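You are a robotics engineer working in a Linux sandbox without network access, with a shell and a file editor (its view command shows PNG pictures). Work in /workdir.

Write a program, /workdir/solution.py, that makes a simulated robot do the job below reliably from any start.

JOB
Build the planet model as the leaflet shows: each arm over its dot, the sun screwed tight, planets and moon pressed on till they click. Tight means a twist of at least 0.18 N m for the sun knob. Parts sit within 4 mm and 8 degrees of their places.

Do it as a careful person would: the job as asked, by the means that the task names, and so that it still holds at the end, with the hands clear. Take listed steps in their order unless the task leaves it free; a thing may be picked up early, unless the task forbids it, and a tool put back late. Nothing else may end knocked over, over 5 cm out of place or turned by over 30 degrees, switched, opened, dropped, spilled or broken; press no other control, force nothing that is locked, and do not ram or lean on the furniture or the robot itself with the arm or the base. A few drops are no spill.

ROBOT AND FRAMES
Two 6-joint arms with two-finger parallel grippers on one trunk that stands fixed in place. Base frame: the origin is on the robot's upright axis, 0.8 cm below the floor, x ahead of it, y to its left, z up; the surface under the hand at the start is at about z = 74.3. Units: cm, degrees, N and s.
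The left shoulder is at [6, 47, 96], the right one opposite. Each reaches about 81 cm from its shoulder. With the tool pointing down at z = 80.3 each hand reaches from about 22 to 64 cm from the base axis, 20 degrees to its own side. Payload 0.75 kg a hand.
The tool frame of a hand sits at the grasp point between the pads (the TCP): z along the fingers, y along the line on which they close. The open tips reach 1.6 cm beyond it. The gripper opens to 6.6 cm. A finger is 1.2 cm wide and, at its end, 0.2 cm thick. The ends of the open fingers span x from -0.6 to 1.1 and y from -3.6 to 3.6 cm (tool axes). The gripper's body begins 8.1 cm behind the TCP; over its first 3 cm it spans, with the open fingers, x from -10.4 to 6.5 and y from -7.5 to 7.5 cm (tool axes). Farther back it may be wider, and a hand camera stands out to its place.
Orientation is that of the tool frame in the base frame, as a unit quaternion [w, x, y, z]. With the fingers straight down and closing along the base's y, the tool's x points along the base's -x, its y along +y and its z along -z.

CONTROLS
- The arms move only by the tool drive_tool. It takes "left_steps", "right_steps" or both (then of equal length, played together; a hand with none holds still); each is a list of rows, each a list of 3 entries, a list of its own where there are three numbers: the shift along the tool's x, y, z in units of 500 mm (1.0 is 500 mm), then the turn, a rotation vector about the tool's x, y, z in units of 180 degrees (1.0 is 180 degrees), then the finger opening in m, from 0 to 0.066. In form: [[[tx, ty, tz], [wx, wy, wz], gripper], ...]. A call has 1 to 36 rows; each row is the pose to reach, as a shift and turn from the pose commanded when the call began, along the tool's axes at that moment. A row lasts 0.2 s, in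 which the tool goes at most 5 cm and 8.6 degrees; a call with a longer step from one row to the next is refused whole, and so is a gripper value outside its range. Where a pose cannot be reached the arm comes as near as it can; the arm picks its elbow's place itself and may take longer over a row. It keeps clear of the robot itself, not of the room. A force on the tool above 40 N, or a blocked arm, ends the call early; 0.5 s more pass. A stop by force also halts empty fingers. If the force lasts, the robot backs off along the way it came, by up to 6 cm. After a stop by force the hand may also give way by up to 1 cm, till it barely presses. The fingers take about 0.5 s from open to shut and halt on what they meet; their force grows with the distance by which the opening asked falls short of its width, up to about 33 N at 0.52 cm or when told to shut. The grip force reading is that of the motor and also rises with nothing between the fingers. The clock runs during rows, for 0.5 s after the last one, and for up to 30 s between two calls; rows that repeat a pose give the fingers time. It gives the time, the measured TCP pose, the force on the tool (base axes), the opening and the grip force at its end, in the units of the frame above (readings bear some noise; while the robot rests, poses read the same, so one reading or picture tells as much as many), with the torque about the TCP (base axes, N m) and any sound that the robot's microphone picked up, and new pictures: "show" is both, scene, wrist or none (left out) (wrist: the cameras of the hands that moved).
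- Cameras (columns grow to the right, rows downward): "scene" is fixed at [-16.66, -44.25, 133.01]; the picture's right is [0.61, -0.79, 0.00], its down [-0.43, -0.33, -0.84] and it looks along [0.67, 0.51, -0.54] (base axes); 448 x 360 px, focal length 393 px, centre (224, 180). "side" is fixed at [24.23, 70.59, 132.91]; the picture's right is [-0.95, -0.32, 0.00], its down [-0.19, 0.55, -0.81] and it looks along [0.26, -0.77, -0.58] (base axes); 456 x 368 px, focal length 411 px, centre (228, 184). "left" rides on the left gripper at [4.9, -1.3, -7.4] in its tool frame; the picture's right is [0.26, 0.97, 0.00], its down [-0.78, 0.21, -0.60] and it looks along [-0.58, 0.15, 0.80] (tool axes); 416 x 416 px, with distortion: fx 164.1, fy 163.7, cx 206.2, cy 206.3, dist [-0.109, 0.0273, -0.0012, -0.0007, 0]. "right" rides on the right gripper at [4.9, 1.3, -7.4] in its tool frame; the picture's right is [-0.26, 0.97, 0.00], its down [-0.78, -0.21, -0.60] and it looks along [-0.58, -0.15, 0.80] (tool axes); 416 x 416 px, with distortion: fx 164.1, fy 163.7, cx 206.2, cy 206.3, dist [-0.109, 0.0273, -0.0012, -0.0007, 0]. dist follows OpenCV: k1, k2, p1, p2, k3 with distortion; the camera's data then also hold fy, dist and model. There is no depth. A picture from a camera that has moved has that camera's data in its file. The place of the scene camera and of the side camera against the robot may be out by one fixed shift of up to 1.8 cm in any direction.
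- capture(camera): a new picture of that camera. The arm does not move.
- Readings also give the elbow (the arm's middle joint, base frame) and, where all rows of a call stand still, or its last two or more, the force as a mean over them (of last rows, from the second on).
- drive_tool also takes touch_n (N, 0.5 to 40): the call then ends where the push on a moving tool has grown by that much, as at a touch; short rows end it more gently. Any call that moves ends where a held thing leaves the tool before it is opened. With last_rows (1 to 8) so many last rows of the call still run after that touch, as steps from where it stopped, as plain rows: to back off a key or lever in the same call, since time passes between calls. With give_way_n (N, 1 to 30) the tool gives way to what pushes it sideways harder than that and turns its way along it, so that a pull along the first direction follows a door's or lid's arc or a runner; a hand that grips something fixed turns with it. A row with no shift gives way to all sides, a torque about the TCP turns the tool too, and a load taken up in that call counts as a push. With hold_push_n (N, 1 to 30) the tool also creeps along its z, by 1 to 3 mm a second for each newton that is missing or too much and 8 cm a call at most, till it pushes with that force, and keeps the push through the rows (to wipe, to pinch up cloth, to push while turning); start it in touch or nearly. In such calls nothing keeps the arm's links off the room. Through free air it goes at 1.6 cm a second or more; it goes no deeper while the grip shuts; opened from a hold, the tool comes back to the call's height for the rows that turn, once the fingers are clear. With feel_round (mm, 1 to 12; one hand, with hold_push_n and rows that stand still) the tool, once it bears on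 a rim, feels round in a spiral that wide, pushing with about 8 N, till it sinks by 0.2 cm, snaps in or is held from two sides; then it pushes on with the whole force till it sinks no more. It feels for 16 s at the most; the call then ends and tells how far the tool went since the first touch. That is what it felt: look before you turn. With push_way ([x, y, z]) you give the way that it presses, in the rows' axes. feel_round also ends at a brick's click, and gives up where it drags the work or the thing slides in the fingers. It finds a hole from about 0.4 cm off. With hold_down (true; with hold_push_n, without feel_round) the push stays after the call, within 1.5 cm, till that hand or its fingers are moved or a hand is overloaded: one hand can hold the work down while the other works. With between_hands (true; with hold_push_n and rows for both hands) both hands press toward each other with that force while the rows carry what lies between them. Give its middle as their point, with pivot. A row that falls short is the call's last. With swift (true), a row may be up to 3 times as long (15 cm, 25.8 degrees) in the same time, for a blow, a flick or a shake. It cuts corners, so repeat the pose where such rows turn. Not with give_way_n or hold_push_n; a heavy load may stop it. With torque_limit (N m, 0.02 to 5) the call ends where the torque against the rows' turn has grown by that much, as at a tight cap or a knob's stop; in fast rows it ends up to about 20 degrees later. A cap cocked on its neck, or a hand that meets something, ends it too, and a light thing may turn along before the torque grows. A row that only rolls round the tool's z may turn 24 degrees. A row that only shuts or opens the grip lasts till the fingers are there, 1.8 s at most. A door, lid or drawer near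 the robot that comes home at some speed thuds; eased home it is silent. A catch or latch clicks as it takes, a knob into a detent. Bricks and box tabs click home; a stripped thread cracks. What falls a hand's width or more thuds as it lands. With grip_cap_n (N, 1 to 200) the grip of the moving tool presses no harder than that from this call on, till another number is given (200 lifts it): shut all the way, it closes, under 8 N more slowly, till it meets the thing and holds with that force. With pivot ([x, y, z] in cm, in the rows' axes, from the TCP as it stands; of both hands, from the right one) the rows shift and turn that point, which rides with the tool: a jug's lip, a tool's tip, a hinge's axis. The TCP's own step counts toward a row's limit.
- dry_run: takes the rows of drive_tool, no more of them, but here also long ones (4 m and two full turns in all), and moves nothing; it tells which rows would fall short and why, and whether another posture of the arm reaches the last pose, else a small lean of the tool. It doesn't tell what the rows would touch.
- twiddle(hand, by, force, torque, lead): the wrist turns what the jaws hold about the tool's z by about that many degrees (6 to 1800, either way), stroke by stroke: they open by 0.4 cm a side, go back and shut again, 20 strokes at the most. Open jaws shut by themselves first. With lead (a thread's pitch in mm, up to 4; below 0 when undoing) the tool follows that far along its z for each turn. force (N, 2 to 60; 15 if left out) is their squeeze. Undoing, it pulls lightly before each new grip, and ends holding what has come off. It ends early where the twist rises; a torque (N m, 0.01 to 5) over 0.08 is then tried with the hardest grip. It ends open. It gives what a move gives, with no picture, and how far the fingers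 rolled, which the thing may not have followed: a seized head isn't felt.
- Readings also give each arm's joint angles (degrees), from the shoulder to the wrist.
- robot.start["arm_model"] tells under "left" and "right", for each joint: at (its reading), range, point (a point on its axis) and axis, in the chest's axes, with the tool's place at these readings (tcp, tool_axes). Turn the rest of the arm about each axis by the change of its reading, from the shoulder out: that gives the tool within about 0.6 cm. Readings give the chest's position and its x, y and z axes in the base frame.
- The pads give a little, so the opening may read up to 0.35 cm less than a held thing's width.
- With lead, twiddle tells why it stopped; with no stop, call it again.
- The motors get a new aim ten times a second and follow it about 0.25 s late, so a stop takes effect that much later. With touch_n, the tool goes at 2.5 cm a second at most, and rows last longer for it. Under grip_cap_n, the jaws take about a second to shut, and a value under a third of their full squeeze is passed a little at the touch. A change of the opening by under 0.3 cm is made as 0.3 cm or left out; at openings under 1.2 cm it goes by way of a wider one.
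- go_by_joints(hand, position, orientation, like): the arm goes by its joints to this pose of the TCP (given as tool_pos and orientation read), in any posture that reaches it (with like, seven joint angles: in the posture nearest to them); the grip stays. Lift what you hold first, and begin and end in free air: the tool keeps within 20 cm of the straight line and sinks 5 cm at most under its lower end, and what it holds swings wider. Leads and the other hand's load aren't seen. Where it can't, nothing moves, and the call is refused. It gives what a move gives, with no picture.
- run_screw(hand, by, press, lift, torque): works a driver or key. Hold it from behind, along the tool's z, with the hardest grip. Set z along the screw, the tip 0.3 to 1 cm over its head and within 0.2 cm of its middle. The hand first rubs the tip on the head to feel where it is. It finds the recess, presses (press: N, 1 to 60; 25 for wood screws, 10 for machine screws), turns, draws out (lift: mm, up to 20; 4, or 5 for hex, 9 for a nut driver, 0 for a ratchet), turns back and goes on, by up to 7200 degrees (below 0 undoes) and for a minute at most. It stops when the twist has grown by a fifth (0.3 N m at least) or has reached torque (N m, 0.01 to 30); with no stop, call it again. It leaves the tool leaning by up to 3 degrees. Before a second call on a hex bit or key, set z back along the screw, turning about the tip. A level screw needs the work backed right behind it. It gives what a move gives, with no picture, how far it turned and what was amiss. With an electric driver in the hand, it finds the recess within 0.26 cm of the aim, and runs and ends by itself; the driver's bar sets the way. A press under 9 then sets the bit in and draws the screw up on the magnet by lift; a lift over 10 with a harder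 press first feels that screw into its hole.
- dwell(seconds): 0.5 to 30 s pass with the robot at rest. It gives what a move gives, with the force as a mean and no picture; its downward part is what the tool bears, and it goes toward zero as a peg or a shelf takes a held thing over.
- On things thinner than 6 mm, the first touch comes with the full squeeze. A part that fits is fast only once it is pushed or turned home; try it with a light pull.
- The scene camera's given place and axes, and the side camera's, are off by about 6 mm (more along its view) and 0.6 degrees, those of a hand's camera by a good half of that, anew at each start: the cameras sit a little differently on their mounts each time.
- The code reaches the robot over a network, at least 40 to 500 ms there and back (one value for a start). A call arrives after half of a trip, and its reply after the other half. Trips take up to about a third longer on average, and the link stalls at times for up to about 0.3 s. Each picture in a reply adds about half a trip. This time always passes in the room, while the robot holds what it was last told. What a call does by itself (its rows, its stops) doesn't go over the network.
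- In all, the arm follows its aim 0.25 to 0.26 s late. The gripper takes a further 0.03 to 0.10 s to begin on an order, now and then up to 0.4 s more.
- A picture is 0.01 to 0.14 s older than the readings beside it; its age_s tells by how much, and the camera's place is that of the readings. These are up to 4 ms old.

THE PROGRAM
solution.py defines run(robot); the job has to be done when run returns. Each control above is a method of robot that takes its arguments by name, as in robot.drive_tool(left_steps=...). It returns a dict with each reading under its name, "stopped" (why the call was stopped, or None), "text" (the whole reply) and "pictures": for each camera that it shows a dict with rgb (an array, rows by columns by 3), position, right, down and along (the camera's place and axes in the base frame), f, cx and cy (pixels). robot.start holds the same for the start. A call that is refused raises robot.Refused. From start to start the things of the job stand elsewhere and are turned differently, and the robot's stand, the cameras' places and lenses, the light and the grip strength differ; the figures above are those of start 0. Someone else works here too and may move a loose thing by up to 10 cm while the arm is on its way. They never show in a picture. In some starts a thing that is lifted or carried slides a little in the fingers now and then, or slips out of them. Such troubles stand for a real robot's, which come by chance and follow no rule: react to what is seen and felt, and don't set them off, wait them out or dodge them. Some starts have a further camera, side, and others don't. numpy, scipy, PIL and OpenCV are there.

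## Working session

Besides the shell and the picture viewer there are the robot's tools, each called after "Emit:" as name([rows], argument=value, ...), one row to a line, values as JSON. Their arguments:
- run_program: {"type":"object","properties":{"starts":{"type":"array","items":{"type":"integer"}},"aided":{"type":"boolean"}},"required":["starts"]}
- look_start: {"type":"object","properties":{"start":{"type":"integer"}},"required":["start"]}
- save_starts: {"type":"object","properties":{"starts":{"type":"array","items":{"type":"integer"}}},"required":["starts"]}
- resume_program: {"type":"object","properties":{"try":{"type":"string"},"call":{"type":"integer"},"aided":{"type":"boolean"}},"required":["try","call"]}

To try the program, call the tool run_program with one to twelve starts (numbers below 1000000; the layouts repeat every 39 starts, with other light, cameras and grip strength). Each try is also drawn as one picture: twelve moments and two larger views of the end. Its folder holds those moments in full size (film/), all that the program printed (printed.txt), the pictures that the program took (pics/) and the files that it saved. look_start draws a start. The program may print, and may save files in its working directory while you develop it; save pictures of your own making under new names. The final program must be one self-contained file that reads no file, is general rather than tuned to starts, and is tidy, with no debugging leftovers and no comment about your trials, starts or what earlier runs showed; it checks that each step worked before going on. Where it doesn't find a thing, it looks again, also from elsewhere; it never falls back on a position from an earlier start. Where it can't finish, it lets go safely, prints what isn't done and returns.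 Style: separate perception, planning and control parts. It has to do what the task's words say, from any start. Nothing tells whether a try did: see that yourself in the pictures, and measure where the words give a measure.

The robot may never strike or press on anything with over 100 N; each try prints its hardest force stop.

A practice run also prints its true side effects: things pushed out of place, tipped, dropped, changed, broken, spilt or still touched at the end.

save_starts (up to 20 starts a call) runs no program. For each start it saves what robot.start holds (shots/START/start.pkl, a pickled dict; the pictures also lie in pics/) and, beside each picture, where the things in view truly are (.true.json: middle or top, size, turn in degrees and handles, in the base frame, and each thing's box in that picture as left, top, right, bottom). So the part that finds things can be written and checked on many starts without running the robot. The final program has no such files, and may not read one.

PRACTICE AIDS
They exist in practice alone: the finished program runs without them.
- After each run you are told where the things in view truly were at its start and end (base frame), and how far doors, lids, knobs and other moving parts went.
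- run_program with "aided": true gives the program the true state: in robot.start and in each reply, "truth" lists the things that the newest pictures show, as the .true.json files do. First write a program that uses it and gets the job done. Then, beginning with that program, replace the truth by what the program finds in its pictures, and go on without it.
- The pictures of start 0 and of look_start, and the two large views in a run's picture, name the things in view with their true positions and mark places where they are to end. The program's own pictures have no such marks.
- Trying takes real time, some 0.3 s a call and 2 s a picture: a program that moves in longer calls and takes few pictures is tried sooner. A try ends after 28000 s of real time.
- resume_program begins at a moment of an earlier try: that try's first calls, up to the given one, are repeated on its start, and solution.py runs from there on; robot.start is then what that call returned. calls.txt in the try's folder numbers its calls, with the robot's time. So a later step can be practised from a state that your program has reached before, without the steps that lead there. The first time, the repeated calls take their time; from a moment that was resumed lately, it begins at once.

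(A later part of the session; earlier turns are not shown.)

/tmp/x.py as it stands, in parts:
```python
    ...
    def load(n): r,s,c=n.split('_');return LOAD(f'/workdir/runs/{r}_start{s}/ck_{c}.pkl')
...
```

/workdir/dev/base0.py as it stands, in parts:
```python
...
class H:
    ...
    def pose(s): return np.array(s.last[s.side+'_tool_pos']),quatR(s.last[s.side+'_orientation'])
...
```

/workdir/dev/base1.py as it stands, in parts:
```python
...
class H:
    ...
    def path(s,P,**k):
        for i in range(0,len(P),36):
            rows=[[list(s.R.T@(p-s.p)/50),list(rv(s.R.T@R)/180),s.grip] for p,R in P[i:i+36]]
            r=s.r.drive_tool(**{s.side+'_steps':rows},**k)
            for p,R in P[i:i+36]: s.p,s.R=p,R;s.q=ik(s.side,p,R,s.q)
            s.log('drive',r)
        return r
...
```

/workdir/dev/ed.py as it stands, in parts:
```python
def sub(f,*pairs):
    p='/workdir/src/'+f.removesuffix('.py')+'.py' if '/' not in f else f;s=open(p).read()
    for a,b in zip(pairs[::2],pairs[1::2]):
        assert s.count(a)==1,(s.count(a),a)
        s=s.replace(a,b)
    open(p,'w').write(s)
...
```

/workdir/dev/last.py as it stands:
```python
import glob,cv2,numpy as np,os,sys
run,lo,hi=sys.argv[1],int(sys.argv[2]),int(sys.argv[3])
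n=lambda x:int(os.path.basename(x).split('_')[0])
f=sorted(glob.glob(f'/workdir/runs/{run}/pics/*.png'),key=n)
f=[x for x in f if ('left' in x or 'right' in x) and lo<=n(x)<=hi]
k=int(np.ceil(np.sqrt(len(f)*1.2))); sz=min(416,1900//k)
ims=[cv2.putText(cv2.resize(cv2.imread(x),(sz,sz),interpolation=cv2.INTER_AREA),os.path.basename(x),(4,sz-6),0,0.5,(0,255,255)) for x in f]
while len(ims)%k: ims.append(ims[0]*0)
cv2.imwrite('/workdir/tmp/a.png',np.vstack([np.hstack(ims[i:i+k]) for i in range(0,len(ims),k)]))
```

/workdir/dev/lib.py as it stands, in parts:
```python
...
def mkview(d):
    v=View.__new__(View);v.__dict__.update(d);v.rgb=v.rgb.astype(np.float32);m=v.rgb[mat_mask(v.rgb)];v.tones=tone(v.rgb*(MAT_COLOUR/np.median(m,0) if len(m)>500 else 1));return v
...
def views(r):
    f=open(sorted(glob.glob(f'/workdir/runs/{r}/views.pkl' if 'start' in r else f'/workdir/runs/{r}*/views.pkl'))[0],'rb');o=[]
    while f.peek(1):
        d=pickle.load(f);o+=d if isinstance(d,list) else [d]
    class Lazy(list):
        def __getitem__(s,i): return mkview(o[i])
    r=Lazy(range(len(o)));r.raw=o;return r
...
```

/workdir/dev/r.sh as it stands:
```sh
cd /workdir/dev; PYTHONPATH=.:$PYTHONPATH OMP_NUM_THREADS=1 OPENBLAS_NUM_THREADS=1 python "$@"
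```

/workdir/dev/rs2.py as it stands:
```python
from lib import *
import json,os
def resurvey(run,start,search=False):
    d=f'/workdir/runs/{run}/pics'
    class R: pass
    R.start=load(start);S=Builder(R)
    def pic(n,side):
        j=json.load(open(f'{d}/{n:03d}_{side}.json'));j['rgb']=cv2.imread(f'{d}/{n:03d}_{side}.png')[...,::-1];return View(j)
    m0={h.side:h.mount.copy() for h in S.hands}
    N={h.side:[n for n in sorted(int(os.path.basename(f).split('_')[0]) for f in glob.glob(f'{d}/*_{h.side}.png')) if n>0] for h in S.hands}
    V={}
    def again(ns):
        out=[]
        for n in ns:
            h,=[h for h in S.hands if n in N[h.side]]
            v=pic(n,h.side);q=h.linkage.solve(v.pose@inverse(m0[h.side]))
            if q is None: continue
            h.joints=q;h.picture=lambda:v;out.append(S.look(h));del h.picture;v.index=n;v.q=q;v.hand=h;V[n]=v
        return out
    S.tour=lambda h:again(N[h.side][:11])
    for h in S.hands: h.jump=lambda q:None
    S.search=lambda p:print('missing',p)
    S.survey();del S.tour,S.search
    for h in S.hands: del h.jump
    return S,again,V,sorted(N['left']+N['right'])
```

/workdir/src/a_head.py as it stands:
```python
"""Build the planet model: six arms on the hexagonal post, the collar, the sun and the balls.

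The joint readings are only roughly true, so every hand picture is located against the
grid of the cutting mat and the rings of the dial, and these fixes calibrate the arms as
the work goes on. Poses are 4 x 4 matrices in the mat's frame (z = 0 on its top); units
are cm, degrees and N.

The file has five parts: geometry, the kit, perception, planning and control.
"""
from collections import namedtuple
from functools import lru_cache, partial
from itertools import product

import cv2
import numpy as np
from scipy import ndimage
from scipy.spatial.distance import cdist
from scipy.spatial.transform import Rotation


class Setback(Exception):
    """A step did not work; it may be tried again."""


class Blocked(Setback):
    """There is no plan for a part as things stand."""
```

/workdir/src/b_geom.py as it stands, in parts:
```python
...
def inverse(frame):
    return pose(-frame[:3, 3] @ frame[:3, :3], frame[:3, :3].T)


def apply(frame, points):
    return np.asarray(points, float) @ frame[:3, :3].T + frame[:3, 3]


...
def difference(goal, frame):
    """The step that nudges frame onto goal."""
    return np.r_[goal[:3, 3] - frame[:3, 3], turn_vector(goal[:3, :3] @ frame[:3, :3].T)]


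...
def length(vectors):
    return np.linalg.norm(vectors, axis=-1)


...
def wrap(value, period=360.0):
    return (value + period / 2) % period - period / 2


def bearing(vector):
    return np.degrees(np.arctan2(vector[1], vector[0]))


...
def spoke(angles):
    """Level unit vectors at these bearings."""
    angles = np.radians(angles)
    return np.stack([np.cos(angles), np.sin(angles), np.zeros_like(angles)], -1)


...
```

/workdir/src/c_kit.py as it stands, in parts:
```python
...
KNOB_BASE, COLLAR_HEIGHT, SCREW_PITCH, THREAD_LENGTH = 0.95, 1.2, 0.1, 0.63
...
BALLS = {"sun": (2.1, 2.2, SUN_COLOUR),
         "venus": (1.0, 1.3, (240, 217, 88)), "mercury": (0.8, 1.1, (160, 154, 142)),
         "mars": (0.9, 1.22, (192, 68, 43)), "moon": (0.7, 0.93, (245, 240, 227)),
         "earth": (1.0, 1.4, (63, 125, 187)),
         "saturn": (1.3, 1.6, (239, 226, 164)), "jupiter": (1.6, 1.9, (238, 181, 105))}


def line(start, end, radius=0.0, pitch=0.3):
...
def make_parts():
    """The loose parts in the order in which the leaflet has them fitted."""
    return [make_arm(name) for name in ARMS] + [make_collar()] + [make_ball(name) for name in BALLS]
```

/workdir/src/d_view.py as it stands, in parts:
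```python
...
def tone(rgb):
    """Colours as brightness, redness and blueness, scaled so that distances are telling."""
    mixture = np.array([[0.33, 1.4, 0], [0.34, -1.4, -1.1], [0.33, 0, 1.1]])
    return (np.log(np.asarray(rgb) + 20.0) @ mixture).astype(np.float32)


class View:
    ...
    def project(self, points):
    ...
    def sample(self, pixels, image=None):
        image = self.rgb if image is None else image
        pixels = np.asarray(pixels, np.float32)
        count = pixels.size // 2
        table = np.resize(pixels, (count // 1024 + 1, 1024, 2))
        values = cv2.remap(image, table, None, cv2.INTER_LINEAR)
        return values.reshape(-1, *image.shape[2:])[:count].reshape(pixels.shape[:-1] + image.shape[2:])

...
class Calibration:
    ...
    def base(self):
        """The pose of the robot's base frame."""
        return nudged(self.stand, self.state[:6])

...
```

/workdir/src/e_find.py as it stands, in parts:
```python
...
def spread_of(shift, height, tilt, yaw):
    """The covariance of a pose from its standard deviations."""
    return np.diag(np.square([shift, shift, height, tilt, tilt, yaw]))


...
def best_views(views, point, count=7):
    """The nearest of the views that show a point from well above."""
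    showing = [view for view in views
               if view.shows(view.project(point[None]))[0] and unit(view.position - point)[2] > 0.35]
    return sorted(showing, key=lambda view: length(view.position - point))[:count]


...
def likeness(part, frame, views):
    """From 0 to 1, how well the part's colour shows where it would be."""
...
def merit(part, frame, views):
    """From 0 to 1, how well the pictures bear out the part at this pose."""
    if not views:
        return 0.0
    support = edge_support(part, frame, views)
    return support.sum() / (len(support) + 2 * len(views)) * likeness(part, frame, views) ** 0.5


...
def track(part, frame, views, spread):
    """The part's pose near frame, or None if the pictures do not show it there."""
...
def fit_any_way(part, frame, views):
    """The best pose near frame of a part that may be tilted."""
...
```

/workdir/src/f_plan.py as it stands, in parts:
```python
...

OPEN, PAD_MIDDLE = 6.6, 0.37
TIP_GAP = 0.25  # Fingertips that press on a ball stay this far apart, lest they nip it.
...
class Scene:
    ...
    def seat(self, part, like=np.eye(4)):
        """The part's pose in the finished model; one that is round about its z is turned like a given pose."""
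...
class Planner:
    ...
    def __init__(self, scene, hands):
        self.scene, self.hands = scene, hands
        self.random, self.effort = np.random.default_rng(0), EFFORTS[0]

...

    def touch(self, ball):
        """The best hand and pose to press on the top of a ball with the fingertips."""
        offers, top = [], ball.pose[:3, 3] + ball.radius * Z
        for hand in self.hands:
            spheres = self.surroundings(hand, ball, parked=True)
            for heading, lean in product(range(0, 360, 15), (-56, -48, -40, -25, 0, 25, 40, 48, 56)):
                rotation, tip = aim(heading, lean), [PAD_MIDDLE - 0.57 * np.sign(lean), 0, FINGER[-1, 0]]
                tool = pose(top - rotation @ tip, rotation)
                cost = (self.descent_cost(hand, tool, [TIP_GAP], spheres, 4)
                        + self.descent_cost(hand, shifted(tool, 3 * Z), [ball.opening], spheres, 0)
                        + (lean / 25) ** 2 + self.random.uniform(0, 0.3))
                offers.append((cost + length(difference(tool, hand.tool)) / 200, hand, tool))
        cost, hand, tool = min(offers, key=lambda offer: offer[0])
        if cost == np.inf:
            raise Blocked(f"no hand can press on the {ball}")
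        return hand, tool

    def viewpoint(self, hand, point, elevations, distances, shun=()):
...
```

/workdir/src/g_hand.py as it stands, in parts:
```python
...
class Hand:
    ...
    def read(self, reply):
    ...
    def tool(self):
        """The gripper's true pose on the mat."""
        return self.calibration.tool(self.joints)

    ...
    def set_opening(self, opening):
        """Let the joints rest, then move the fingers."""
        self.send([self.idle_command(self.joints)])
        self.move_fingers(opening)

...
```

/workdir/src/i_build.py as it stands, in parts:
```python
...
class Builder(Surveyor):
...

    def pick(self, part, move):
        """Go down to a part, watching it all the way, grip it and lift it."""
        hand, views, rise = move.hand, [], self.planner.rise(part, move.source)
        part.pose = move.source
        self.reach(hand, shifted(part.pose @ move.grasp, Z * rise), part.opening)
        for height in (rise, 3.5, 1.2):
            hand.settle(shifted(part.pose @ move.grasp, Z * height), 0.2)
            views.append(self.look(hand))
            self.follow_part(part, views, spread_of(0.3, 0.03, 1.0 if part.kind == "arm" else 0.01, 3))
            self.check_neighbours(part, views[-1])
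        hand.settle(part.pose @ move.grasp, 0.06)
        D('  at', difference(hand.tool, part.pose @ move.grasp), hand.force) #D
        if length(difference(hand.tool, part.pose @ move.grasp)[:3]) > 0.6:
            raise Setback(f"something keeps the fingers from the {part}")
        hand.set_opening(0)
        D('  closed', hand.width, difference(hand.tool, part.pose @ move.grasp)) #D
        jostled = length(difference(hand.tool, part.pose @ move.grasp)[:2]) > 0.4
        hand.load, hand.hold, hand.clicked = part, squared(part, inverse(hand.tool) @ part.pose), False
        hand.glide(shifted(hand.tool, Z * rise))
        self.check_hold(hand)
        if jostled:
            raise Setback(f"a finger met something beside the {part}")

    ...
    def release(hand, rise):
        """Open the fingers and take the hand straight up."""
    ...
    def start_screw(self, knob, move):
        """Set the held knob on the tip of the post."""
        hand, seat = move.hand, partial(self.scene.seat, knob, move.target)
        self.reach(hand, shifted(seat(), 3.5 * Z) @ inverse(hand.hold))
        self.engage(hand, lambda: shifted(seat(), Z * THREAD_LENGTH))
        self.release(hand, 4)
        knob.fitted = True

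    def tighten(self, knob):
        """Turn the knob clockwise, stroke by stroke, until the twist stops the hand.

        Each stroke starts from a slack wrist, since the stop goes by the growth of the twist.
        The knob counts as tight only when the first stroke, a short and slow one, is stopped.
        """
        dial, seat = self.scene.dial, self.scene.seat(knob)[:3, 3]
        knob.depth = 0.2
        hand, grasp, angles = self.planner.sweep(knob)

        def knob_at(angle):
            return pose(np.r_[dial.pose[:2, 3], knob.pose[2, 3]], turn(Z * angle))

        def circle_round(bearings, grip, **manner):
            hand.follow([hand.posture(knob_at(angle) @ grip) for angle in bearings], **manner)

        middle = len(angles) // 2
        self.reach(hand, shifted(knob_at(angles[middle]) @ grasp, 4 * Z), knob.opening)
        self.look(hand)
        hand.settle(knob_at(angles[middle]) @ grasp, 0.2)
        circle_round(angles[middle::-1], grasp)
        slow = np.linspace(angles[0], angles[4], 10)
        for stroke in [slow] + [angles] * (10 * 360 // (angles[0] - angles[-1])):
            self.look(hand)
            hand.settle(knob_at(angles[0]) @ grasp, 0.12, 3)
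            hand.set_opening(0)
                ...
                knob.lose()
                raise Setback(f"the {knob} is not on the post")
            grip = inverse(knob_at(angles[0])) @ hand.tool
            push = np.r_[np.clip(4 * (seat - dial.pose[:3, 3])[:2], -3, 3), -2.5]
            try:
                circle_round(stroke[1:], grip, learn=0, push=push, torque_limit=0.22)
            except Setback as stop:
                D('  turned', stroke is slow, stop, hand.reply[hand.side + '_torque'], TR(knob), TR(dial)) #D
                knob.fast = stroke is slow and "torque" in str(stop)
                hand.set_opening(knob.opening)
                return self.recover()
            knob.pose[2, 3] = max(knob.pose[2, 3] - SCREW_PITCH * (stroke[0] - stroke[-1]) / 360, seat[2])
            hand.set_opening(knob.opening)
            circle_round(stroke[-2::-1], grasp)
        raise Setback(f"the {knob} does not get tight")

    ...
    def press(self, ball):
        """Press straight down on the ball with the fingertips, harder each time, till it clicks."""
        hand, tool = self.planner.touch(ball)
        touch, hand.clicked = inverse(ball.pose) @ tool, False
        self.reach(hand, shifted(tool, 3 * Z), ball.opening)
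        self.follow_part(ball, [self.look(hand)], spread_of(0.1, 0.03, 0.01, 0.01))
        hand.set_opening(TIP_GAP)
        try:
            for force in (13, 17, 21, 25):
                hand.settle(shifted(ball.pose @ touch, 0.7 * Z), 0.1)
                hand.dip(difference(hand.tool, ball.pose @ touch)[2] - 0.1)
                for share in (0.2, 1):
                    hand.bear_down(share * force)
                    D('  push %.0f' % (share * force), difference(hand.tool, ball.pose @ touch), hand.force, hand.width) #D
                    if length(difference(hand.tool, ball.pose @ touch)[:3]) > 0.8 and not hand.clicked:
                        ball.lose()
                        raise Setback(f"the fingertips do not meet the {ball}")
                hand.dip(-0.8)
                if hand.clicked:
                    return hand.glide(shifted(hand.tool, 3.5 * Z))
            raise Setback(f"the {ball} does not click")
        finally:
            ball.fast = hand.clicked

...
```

View /workdir/tmp/b.png

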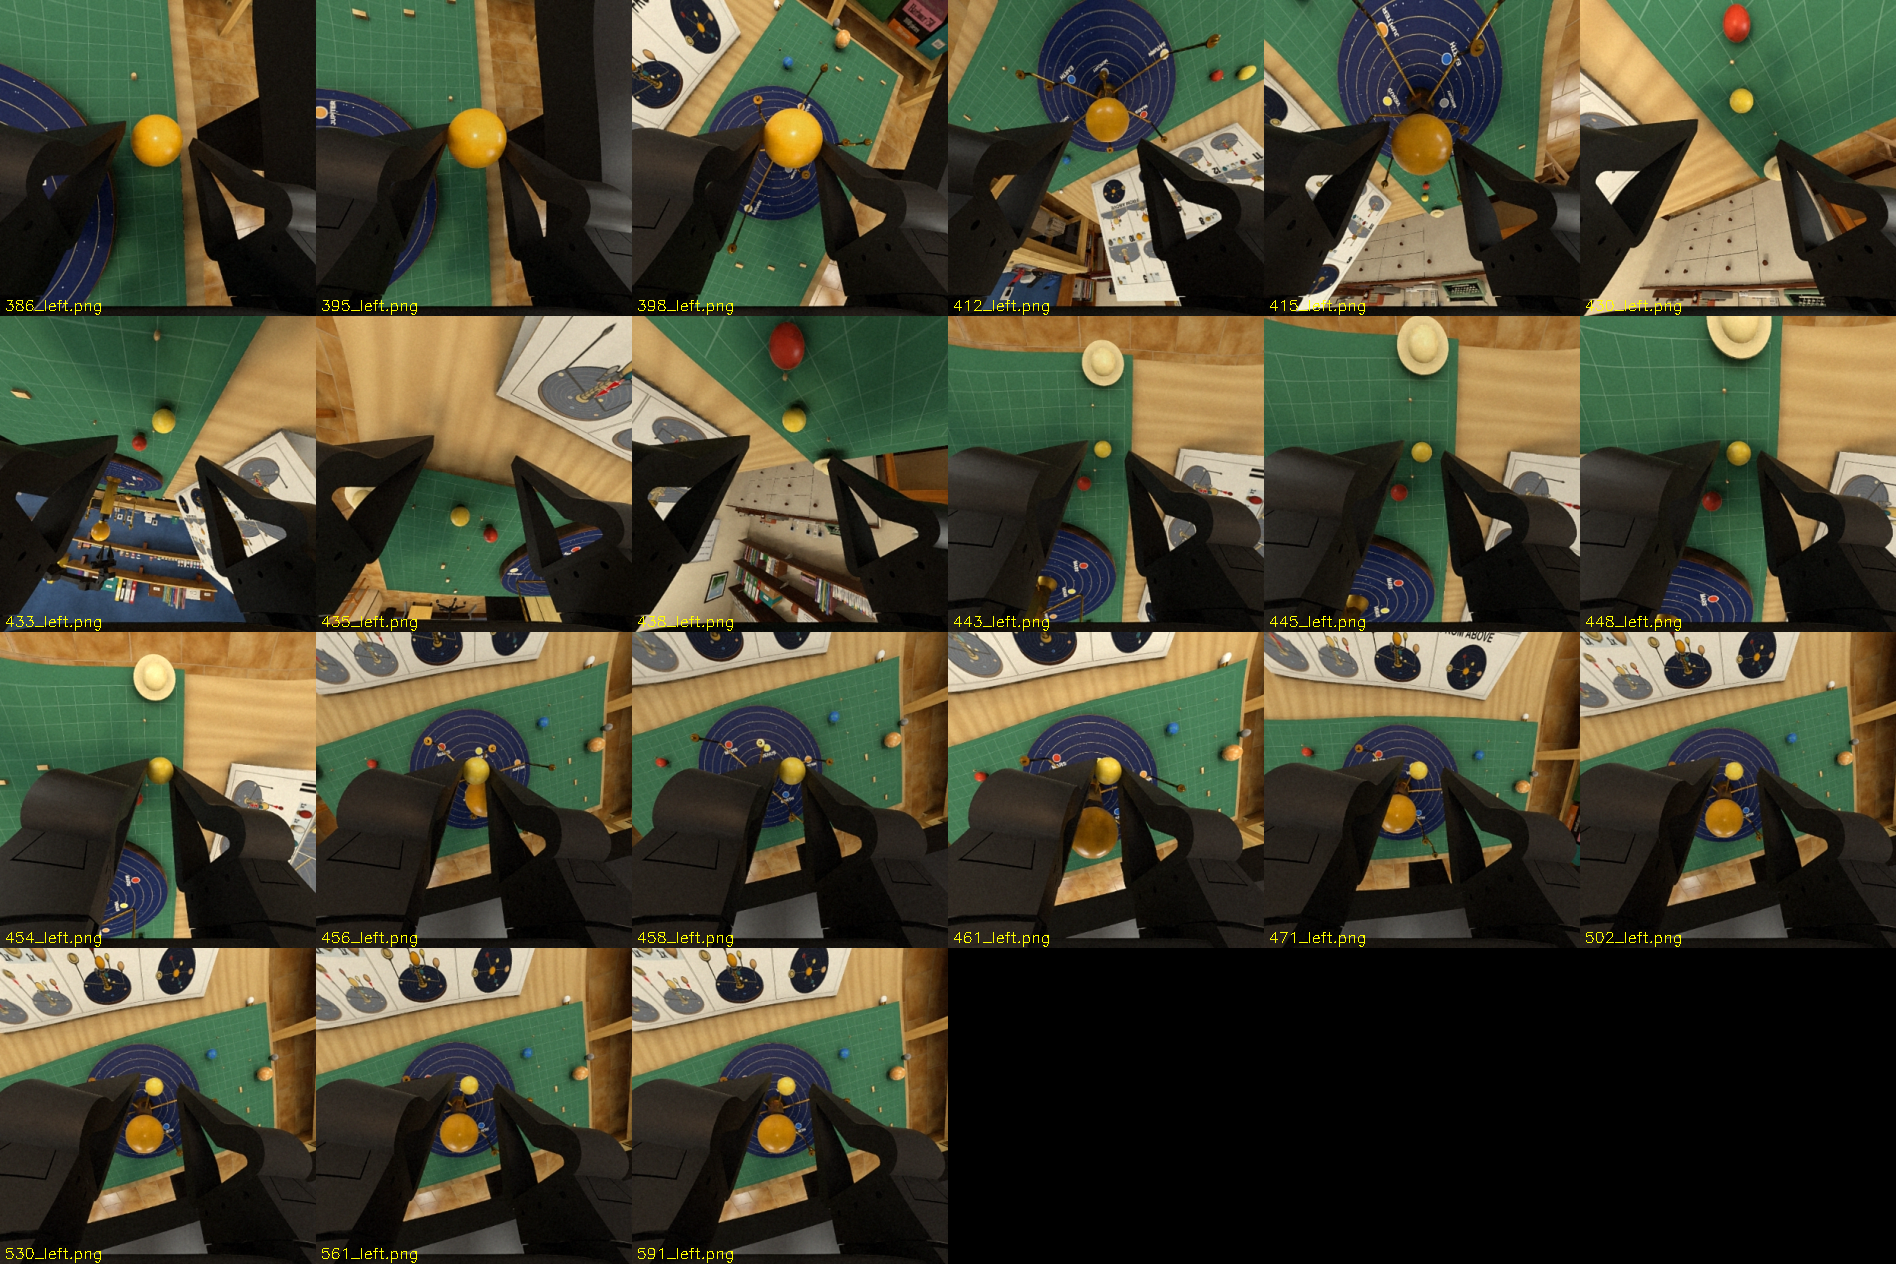

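View /workdir/tmp/a.png

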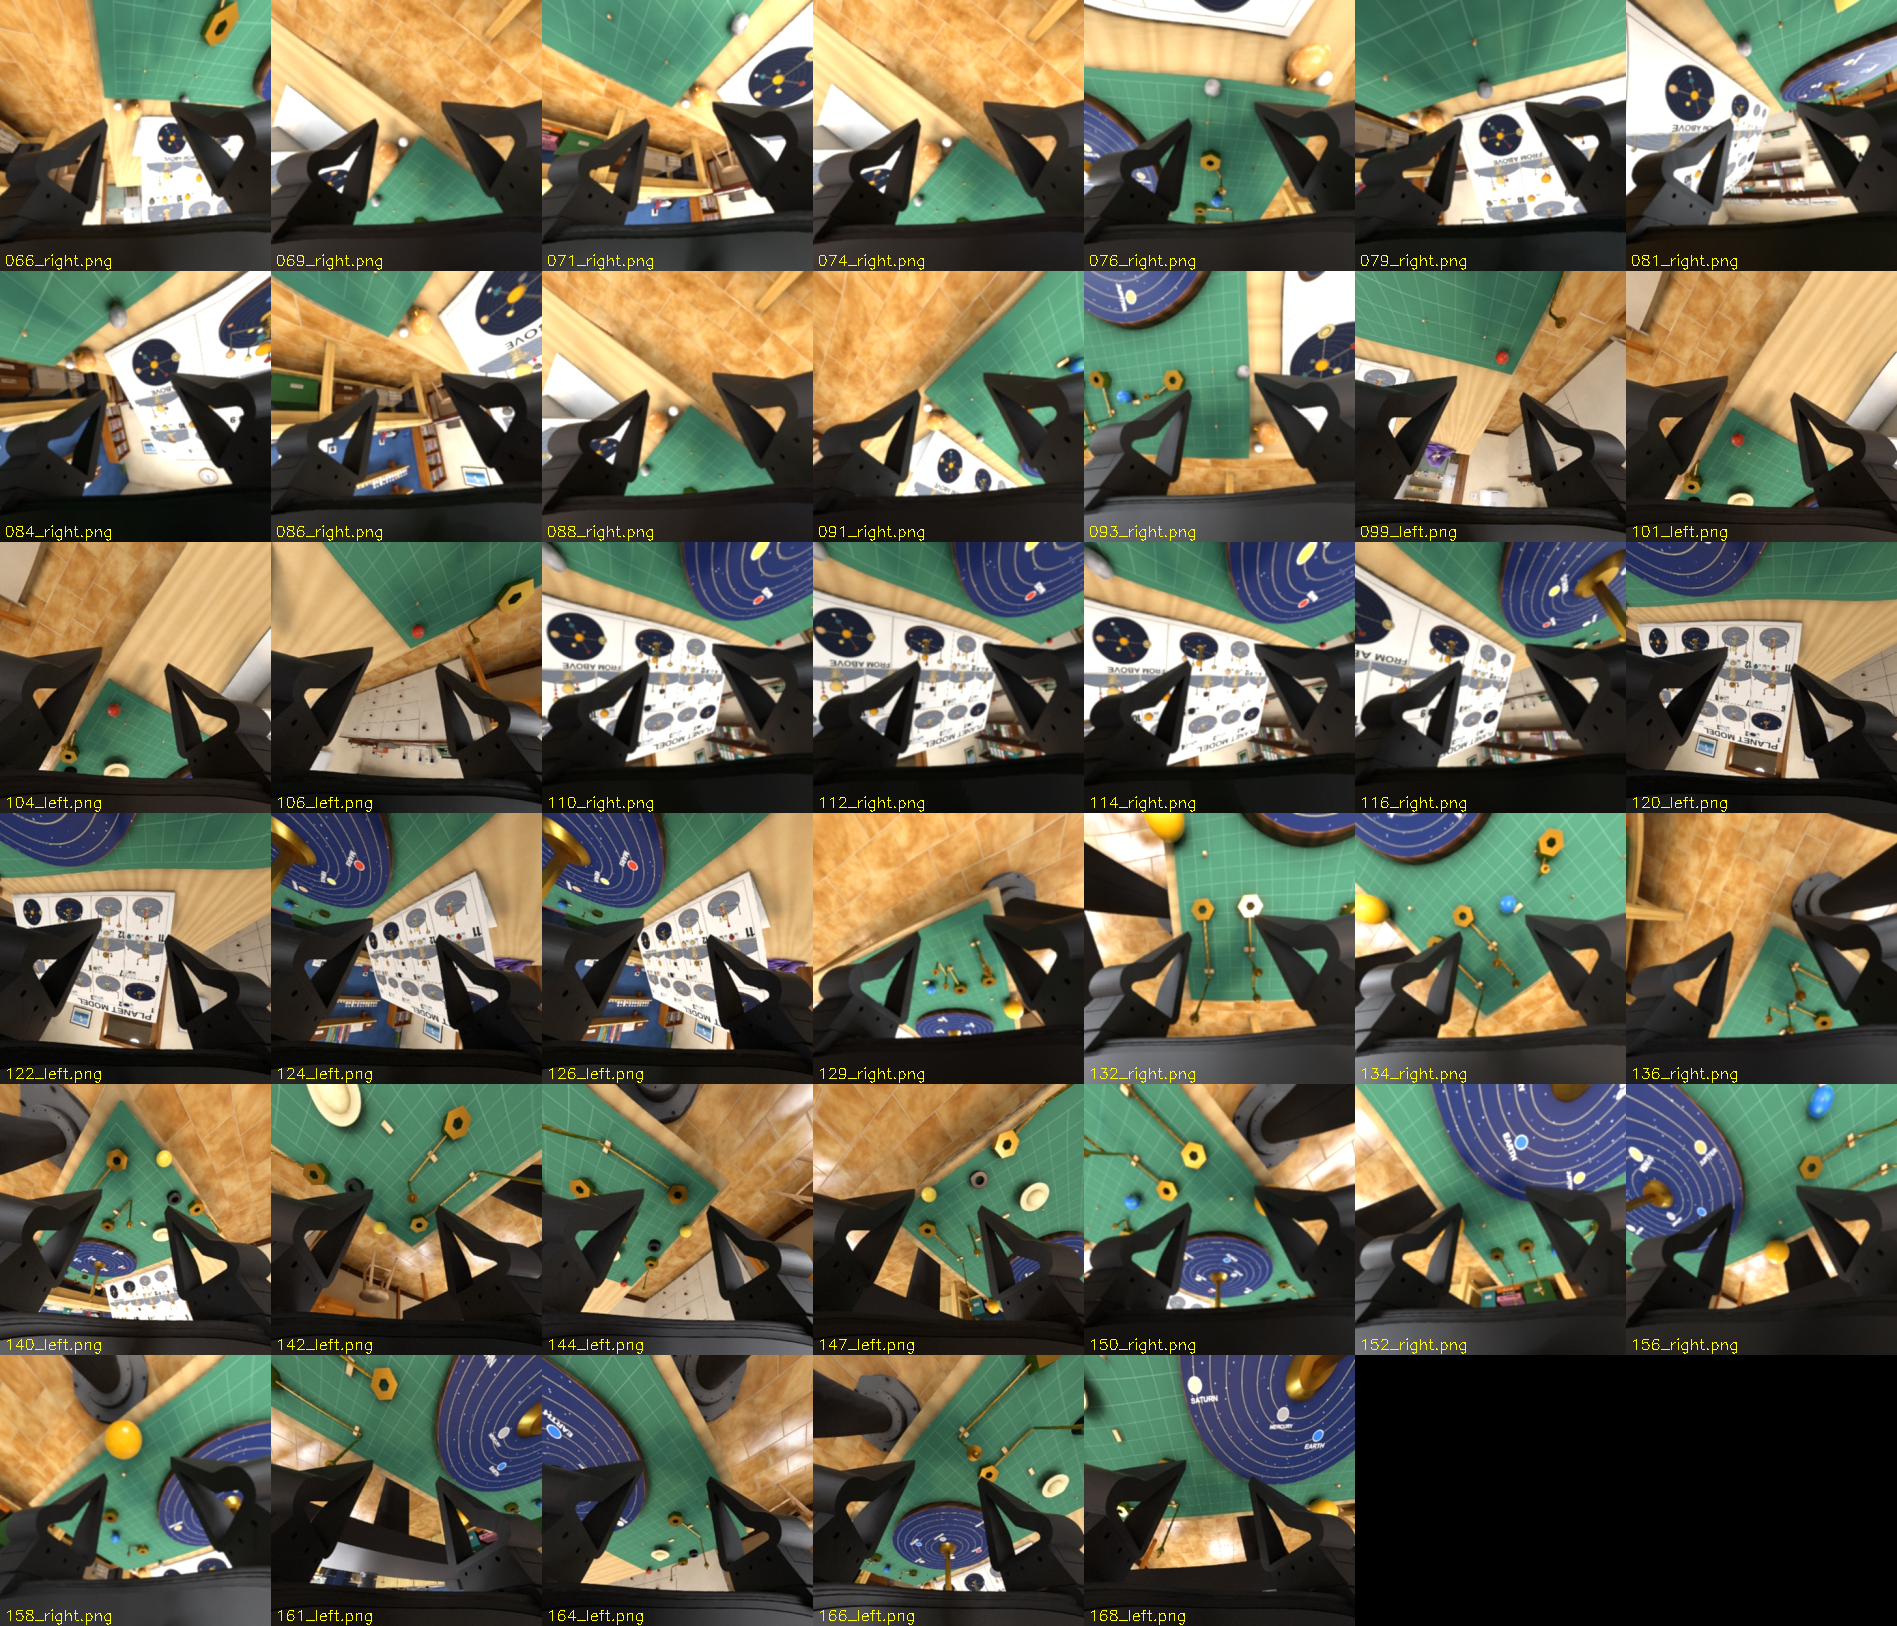

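```bash
cd /workdir; cat > /tmp/a.py <<'E'
from rs2 import *
def bright(p,fr,vs):
    face=apply(fr,p.radius*0.5*spoke(np.arange(0,360,30.0)))
    return np.median([v.sample(v.project(face),v.tones) for v in best_views(vs,fr[:3,3])],(0,1))[0]
P={str(p):p for p in make_parts()}
print('nominal',tone(BALLS['mercury'][2])[0],tone(BALLS['moon'][2])[0])
S,again,V,N=resurvey('068_start347',347);vs=[v for v in V.values() if v.located];c=S.scene.dial.pose[:3,3]
a=S.scene.parts[9].pose;b=track(P['mercury ball'],pose(c+[13.6,-20.5,1.1]),best_views(vs,c+[13.6,-20.5,1.1]),spread_of(.4,.1,.01,.01))
for nm,f in(('at moon',a),('at mercury',b)):
    print(nm,'bright %.2f'%bright(P['moon ball'],f,vs),[(k,round(merit(P[k],fit_any_way(P[k],f,best_views(vs,f[:3,3])),best_views(vs,f[:3,3])),2),round(likeness(P[k],f,best_views(vs,f[:3,3])),2)) for k in('mercury ball','moon ball')])
for f in sorted(glob.glob('/workdir/runs/05[1-9]*/views.pkl')):
    h=open(f,'rb');o=[pickle.load(h) for _ in range(24) if h.peek(1)]
    if len(o)<24 or o[0]['by']!='tour': continue
    vs=[mkview(d) for d in o[:22] if d['located']];po=o[23]['poses']
    if any(po[k] is None for k in('mercury ball','moon ball')): continue
    print('%.2f/%.2f'%tuple(bright(P[k],po[k],vs) for k in('mercury ball','moon ball')),end='  ')
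E
sh dev/r.sh /tmp/a.py &
python - <<'E'
import glob,re,collections
W=collections.defaultdict(list);C=collections.Counter()
for f in sorted(glob.glob('/workdir/runs/0[45]*/printed.txt')):
    cur=None;L=open(f).read().splitlines()
    for i,l in enumerate(L):
        m=re.match(r'(\w+ \w+) (left|right) lean',l)
        if m: cur=m.group(1)
        if l.startswith('  closed') and cur in('mercury ball','moon ball'): W[cur].append(float(l.split()[1]))
        if 'snap' in l and i+1<len(L) and L[i+1].startswith('  push'): C[L[i+1].split()[1]]+=1
        if 'does not click' in l: C['none']+=1
for k in W: print(k,sorted(collections.Counter(W[k]).items()))
print(C)
E
wait
```

```text
mercury ball [(1.37, 2), (1.38, 12), (1.39, 26), (1.4, 32), (1.41, 16), (1.42, 5), (1.43, 1), (1.44, 1)]
moon ball [(1.18, 2), (1.19, 3), (1.2, 28), (1.21, 14), (1.22, 31), (1.23, 2), (1.24, 1)]
Counter({'13': 233, '17': 100, '21': 47, '25': 4, 'none': 3})
nominal 5.1466613 5.5500407
missing moon ball
missing jupiter ball
at moon bright 5.33 [('mercury ball', np.float64(0.77), np.float64(0.92)), ('moon ball', np.float64(0.76), np.float64(0.87))]
at mercury bright 5.17 [('mercury ball', np.float64(0.48), np.float64(0.98)), ('moon ball', np.float64(0.42), np.float64(0.73))]
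5.07/5.46  5.15/5.52  5.14/5.56  5.05/5.57  5.11/5.59  5.07/5.56  5.17/5.60  5.22/5.57  5.12/5.58  5.08/5.59  5.08/5.60  5.16/5.48  5.13/5.52  5.14/5.40  5.22/5.51  5.09/5.46  5.16/5.61  5.09/5.51  5.09/5.51  5.08/5.53  5.07/5.59  5.07/5.60  5.17/5.57  5.14/5.52  5.08/5.51  5.18/5.55  5.15/5.56  5.20/5.53  5.18/5.48  5.14/5.52  5.17/5.59  5.21/5.54  5.13/5.53  5.12/5.49  5.19/5.58  
```

```bash
cd /workdir; python - <<'E'
import glob,os
L=[l.split() for l in open('runs/068_start348/calls.txt')]
caps=[l for l in L if l[3]=='capture']
N=sorted(int(os.path.basename(f).split('_')[0]) for f in glob.glob('runs/068_start348/pics/*.png'));N=[n for n in N if n>0]
print(len(caps),len(N))
last=-100
for c,n in zip(caps,N):
    if 2300<float(c[1])<3400 and float(c[1])-last>60: print(c[0],c[1],n,end=' | ');last=float(c[1])
E
```

```text
977 977
1675 2307.5 1744 | 1699 2372.1 1769 | 1724 2440.6 1794 | 1765 2509.0 1836 | 1813 2581.2 1884 | 1860 2641.3 1932 | 1902 2707.5 1974 | 1949 2770.5 2022 | 1976 2837.2 2049 | 2007 2898.5 2081 | 2043 2964.3 2117 | 2070 3025.4 2144 | 2114 3085.6 2189 | 2160 3148.2 2235 | 2183 3209.4 2259 | 2212 3272.0 2288 | 2245 3336.3 2321 | 
```

```bash
cd /workdir; cp -r src bak/src_l; cat > /tmp/e.py <<'E'
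from ed import *
sub('c_kit.py','''         "saturn": (1.3, 1.6, (239, 226, 164)), "jupiter": (1.6, 1.9, (238, 181, 105))}
''','''         "saturn": (1.3, 1.6, (239, 226, 164)), "jupiter": (1.6, 1.9, (238, 181, 105))}
TWINS = {"mercury ball", "moon ball"}
''')
sub('f_plan.py','OPEN, PAD_MIDDLE = 6.6, 0.37','OPEN, PAD_MIDDLE, PAD_GIVE = 6.6, 0.37, 0.2',
'''    def touch(self, ball):
        """The best hand and pose to press on the top of a ball with the fingertips."""
''','''    def touch(self, ball):
        """The best hand and pose to press on the top of a ball with the fingertips,
        shunning those with which it has been tried before."""
''','''                        + (lean / 25) ** 2 + self.random.uniform(0, 0.3))
''','''                        + (lean / 25) ** 2 + self.random.uniform(0, 0.3))
                cost += sum(1 + 2 * (length(difference(tool, old)[3:]) < 50) for old in self.touches[ball, hand])
''','''            raise Blocked(f"no hand can press on the {ball}")
''','''            raise Blocked(f"no hand can press on the {ball}")
        self.touches[ball, hand].append(tool)
''','''        self.scene, self.hands = scene, hands
''','''        self.scene, self.hands, self.touches = scene, hands, defaultdict(list)
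''')
sub('a_head.py','import namedtuple','import defaultdict, namedtuple')
sub('i_build.py','''    def pick(self, part, move):
''','''    def check_identity(self, part, hand):
        """Mercury and the moon look much alike; the width of the grip tells them apart."""
        for twin in self.scene.parts:
            if {str(part), str(twin)} == TWINS and not twin.fitted and abs(hand.width + PAD_GIVE - twin.span) < 0.07:
                hand.set_opening(part.opening)
                part.pose, twin.pose = twin.pose, part.pose
                raise Setback(f"what looked like the {part} is the {twin}")

    def pick(self, part, move):
''','''        jostled = length(''','''        self.check_identity(part, hand)
        jostled = length(''',
'''        self.release(hand, 4)
        knob.fitted = True
''','''        self.release(hand, 4)
        knob.pose[2, 3], knob.fitted = seat()[2, 3] + THREAD_LENGTH, True
''','''        The knob counts as tight only when the first stroke, a short and slow one, is stopped.
''','''        The knob counts as tight only when it has had the turns that its thread takes, and
        the first stroke, a short and slow one, is stopped.
''','''        middle = len(angles) // 2
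''','''        def count_turn(grip):
            turned = wrap(angles[0] - bearing((hand.tool @ inverse(grip))[:3, 0]) - 90) + 90
            knob.pose[2, 3] = np.clip(knob.pose[2, 3] - SCREW_PITCH * turned / 360, seat[2], seat[2] + THREAD_LENGTH)

        middle = len(angles) // 2
''','''                knob.fast = stroke is slow and "torque" in str(stop)
''','''                count_turn(grip)
                knob.fast = stroke is slow and "torque" in str(stop) and knob.pose[2, 3] < seat[2] + 1.5 * SCREW_PITCH
''','''            knob.pose[2, 3] = max(knob.pose[2, 3] - SCREW_PITCH * (stroke[0] - stroke[-1]) / 360, seat[2])
''','''            count_turn(grip)
''','for force in (13, 17, 21, 25):','for force in (13, 17, 21, 25, 28):')
E
sh dev/r.sh /tmp/e.py; grep -n "def wrap" -A4 src/b_geom.py;  grep -n "def bearing" -A3 src/b_geom.py; cat > /tmp/a.py <<'E'
from rs2 import *
S,again,V,N=resurvey('068_start348',348)
last=None
for n in [n for n in N if 2000<=n<=2262][::2]:
    v=again([n])
    if not v: continue
    d=np.r_[S.scene.dial.pose[:2,3],bearing(S.scene.dial.pose[:3,0])]
    if last is None or length((d-last)*[1,1,.1])>0.3: print(n,v[0].hand.side,v[0].located,d,np.round(v[0].q),v[0].hand.tool[:3,3]-S.scene.dial.pose[:3,3]);last=d
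E
timeout 100 sh dev/r.sh /tmp/a.py
```

```text
66:def wrap(value, period=360.0):
67-    return (value + period / 2) % period - period / 2
68-
69-
70-def bearing(vector):
70:def bearing(vector):
71-    return np.degrees(np.arctan2(vector[1], vector[0]))
72-
73-
2008 left True [ -5.92  10.06 -90.25] [ -35.   21.   85.    2.   72. -113.] [ 0.09 11.84 19.49]
2052 left True [ -7.5   13.32 -90.  ] [-62.  30. 110.  40.  69.  16.] [-9.97 11.3   7.55]
2066 left True [ -7.49  13.29 -99.5 ] [-42.  15. 136.   6.  17.  -9.] [-11.33  14.1    3.71]
```

```bash
cd /workdir; python dev/last.py 068_start348 2018 2072; sed -n 1968,1996p runs/068_start348/calls.txt | tr '\n' ';'; cat > /tmp/a.py <<'E'
from rs2 import *
S,again,V,N=resurvey('068_start348',348)
for n in [n for n in N if 2018<=n<=2072]:
    v=again([n])
    if not v: print(n,'noik');continue
    d=np.r_[S.scene.dial.pose[:2,3],bearing(S.scene.dial.pose[:3,0])];h=v[0].hand
    print(n,h.side,v[0].located,d,np.round(v[0].q),h.tool[:3,3]-[-5.92,10.06,0],h.tool[:3,2])
print(apply(h.calibration.base(),h.linkage.shoulder)-[-5.92,10.06,0])
E
sh dev/r.sh /tmp/a.py
```

```text
1968 2830.5 s drive_tool;1969 2830.5 s capture;1970 2831.8 s drive_tool;1971 2832.5 s drive_tool;1972 2833.3 s drive_tool;1973 2834.1 s drive_tool;1974 2835.2 s drive_tool;1975 2837.2 s drive_tool;1976 2837.2 s capture;1977 2842.0 s drive_tool;1978 2842.8 s drive_tool;1979 2842.8 s capture;1980 2844.5 s drive_tool;1981 2844.5 s capture;1982 2845.8 s drive_tool;1983 2846.8 s drive_tool;1984 2848.4 s drive_tool;1985 2850.3 s drive_tool;1986 2851.3 s drive_tool;1987 2852.2 s drive_tool;1988 2853.4 s drive_tool;1989 2853.4 s capture;1990 2860.5 s drive_tool;1991 2860.6 s capture;1992 2865.7 s drive_tool;1993 2865.8 s capture;1994 2870.9 s drive_tool;1995 2870.9 s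 capture;1996 2872.6 s drive_tool;2018 left True [ -5.89  10.08 -90.  ] [-34.  31.  89.  -2.  64. 144.] [-0.24 11.92 10.03] [-0.1  -0.   -0.99]
2020 left True [ -5.89  10.07 -90.  ] [-37.  29.  98.  -2.  57. -38.] [-3.97 11.53  7.74] [-0.11 -0.   -0.99]
2022 left True [ -5.9   10.09 -90.  ] [-33.  29.  97.   9.  56.  59.] [ 0.48 15.68  7.74] [ 0.02  0.11 -0.99]
2024 left True [ -5.89  10.08 -90.  ] [-34.  34.  88.   4.  51. 161.] [ 3.96 10.46  7.63] [ 0.1  -0.04 -0.99]
2026 left True [ -5.89  10.08 -90.  ] [-41.  27.  96.  -2.  65. 157.] [-6.72 10.18  9.95] [-0.16  0.06 -0.98]
2028 left True [ -5.89  10.08 -90.  ] [-20.  32. 108. -70.  55. 129.] [-1.5   8.03  9.96] [-0.14 -0.8  -0.58]
2030 left True [ -5.89  10.08 -90.  ] [-45.  29. 102.  -6.  55. -44.] [-10.22   8.12   5.91] [-0.17 -0.   -0.99]
2032 left True [ -5.89  10.07 -90.25] [-35.  50.  53.   5.  69. 161.] [11.7   4.35 11.  ] [ 0.15 -0.05 -0.99]
2037 left True [ -5.89  10.08 -90.25] [-20.  30. 113. -75.  51. 130.] [-1.56  9.02  9.6 ] [-0.06 -0.8  -0.6 ]
2039 left True [ -5.89  10.07 -90.  ] [-20.  33. 113. -78.  50. 135.] [-1.66  9.01  7.08] [-0.06 -0.8  -0.59]
2042 left True [ -5.88  10.08 -90.  ] [-19.  38. 109. -75.  53. 137.] [-1.34  9.11  5.02] [-0.11 -0.8  -0.59]
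2049 left True [ -5.88  10.08 -90.  ] [-19.  32. 109. -69.  54. 128.] [-1.51  9.38  8.74] [-0.13 -0.78 -0.61]
2052 left True [ -7.5   13.32 -90.  ] [-62.  30. 110.  40.  69.  16.] [-11.55  14.56   7.55] [ 0.36  0.56 -0.74]
2054 left True [ -7.5   13.31 -90.  ] [-62.  36. 109.  42.  65.  12.] [-11.43  14.46   3.25] [ 0.37  0.56 -0.74]
2062 left True [ -7.5  13.3 -90. ] [-55.  32. 115.  44.  62.  32.] [-8.89 18.9   4.68] [ 0.33  0.58 -0.75]
2064 left True [ -7.49  13.3  -90.  ] [ -59.   27.  113.   36.   63. -144.] [-11.62  15.27   6.58] [ 0.29  0.49 -0.82]
2066 left True [ -7.49  13.29 -99.5 ] [-42.  15. 136.   6.  17.  -9.] [-12.9   17.33   3.72] [ 0.15 -0.12 -0.98]
2068 left True [ -7.48  13.32 -98.75] [-31.  25. 112.  -9.  49. 133.] [-7.42 16.73  5.12] [-0.18 -0.06 -0.98]
2070 left True [ -7.49  13.32 -98.75] [-31.  19. 112. -14.  60. 134.] [-9.95 16.07 10.01] [-0.29 -0.11 -0.95]
2072 left True [ -7.5   13.31 -98.75] [-40.  21. 119. -17.  60. -31.] [-18.12  15.32   6.81] [-0.44  0.   -0.9 ]
[-36.16  38.86  22.03]
```

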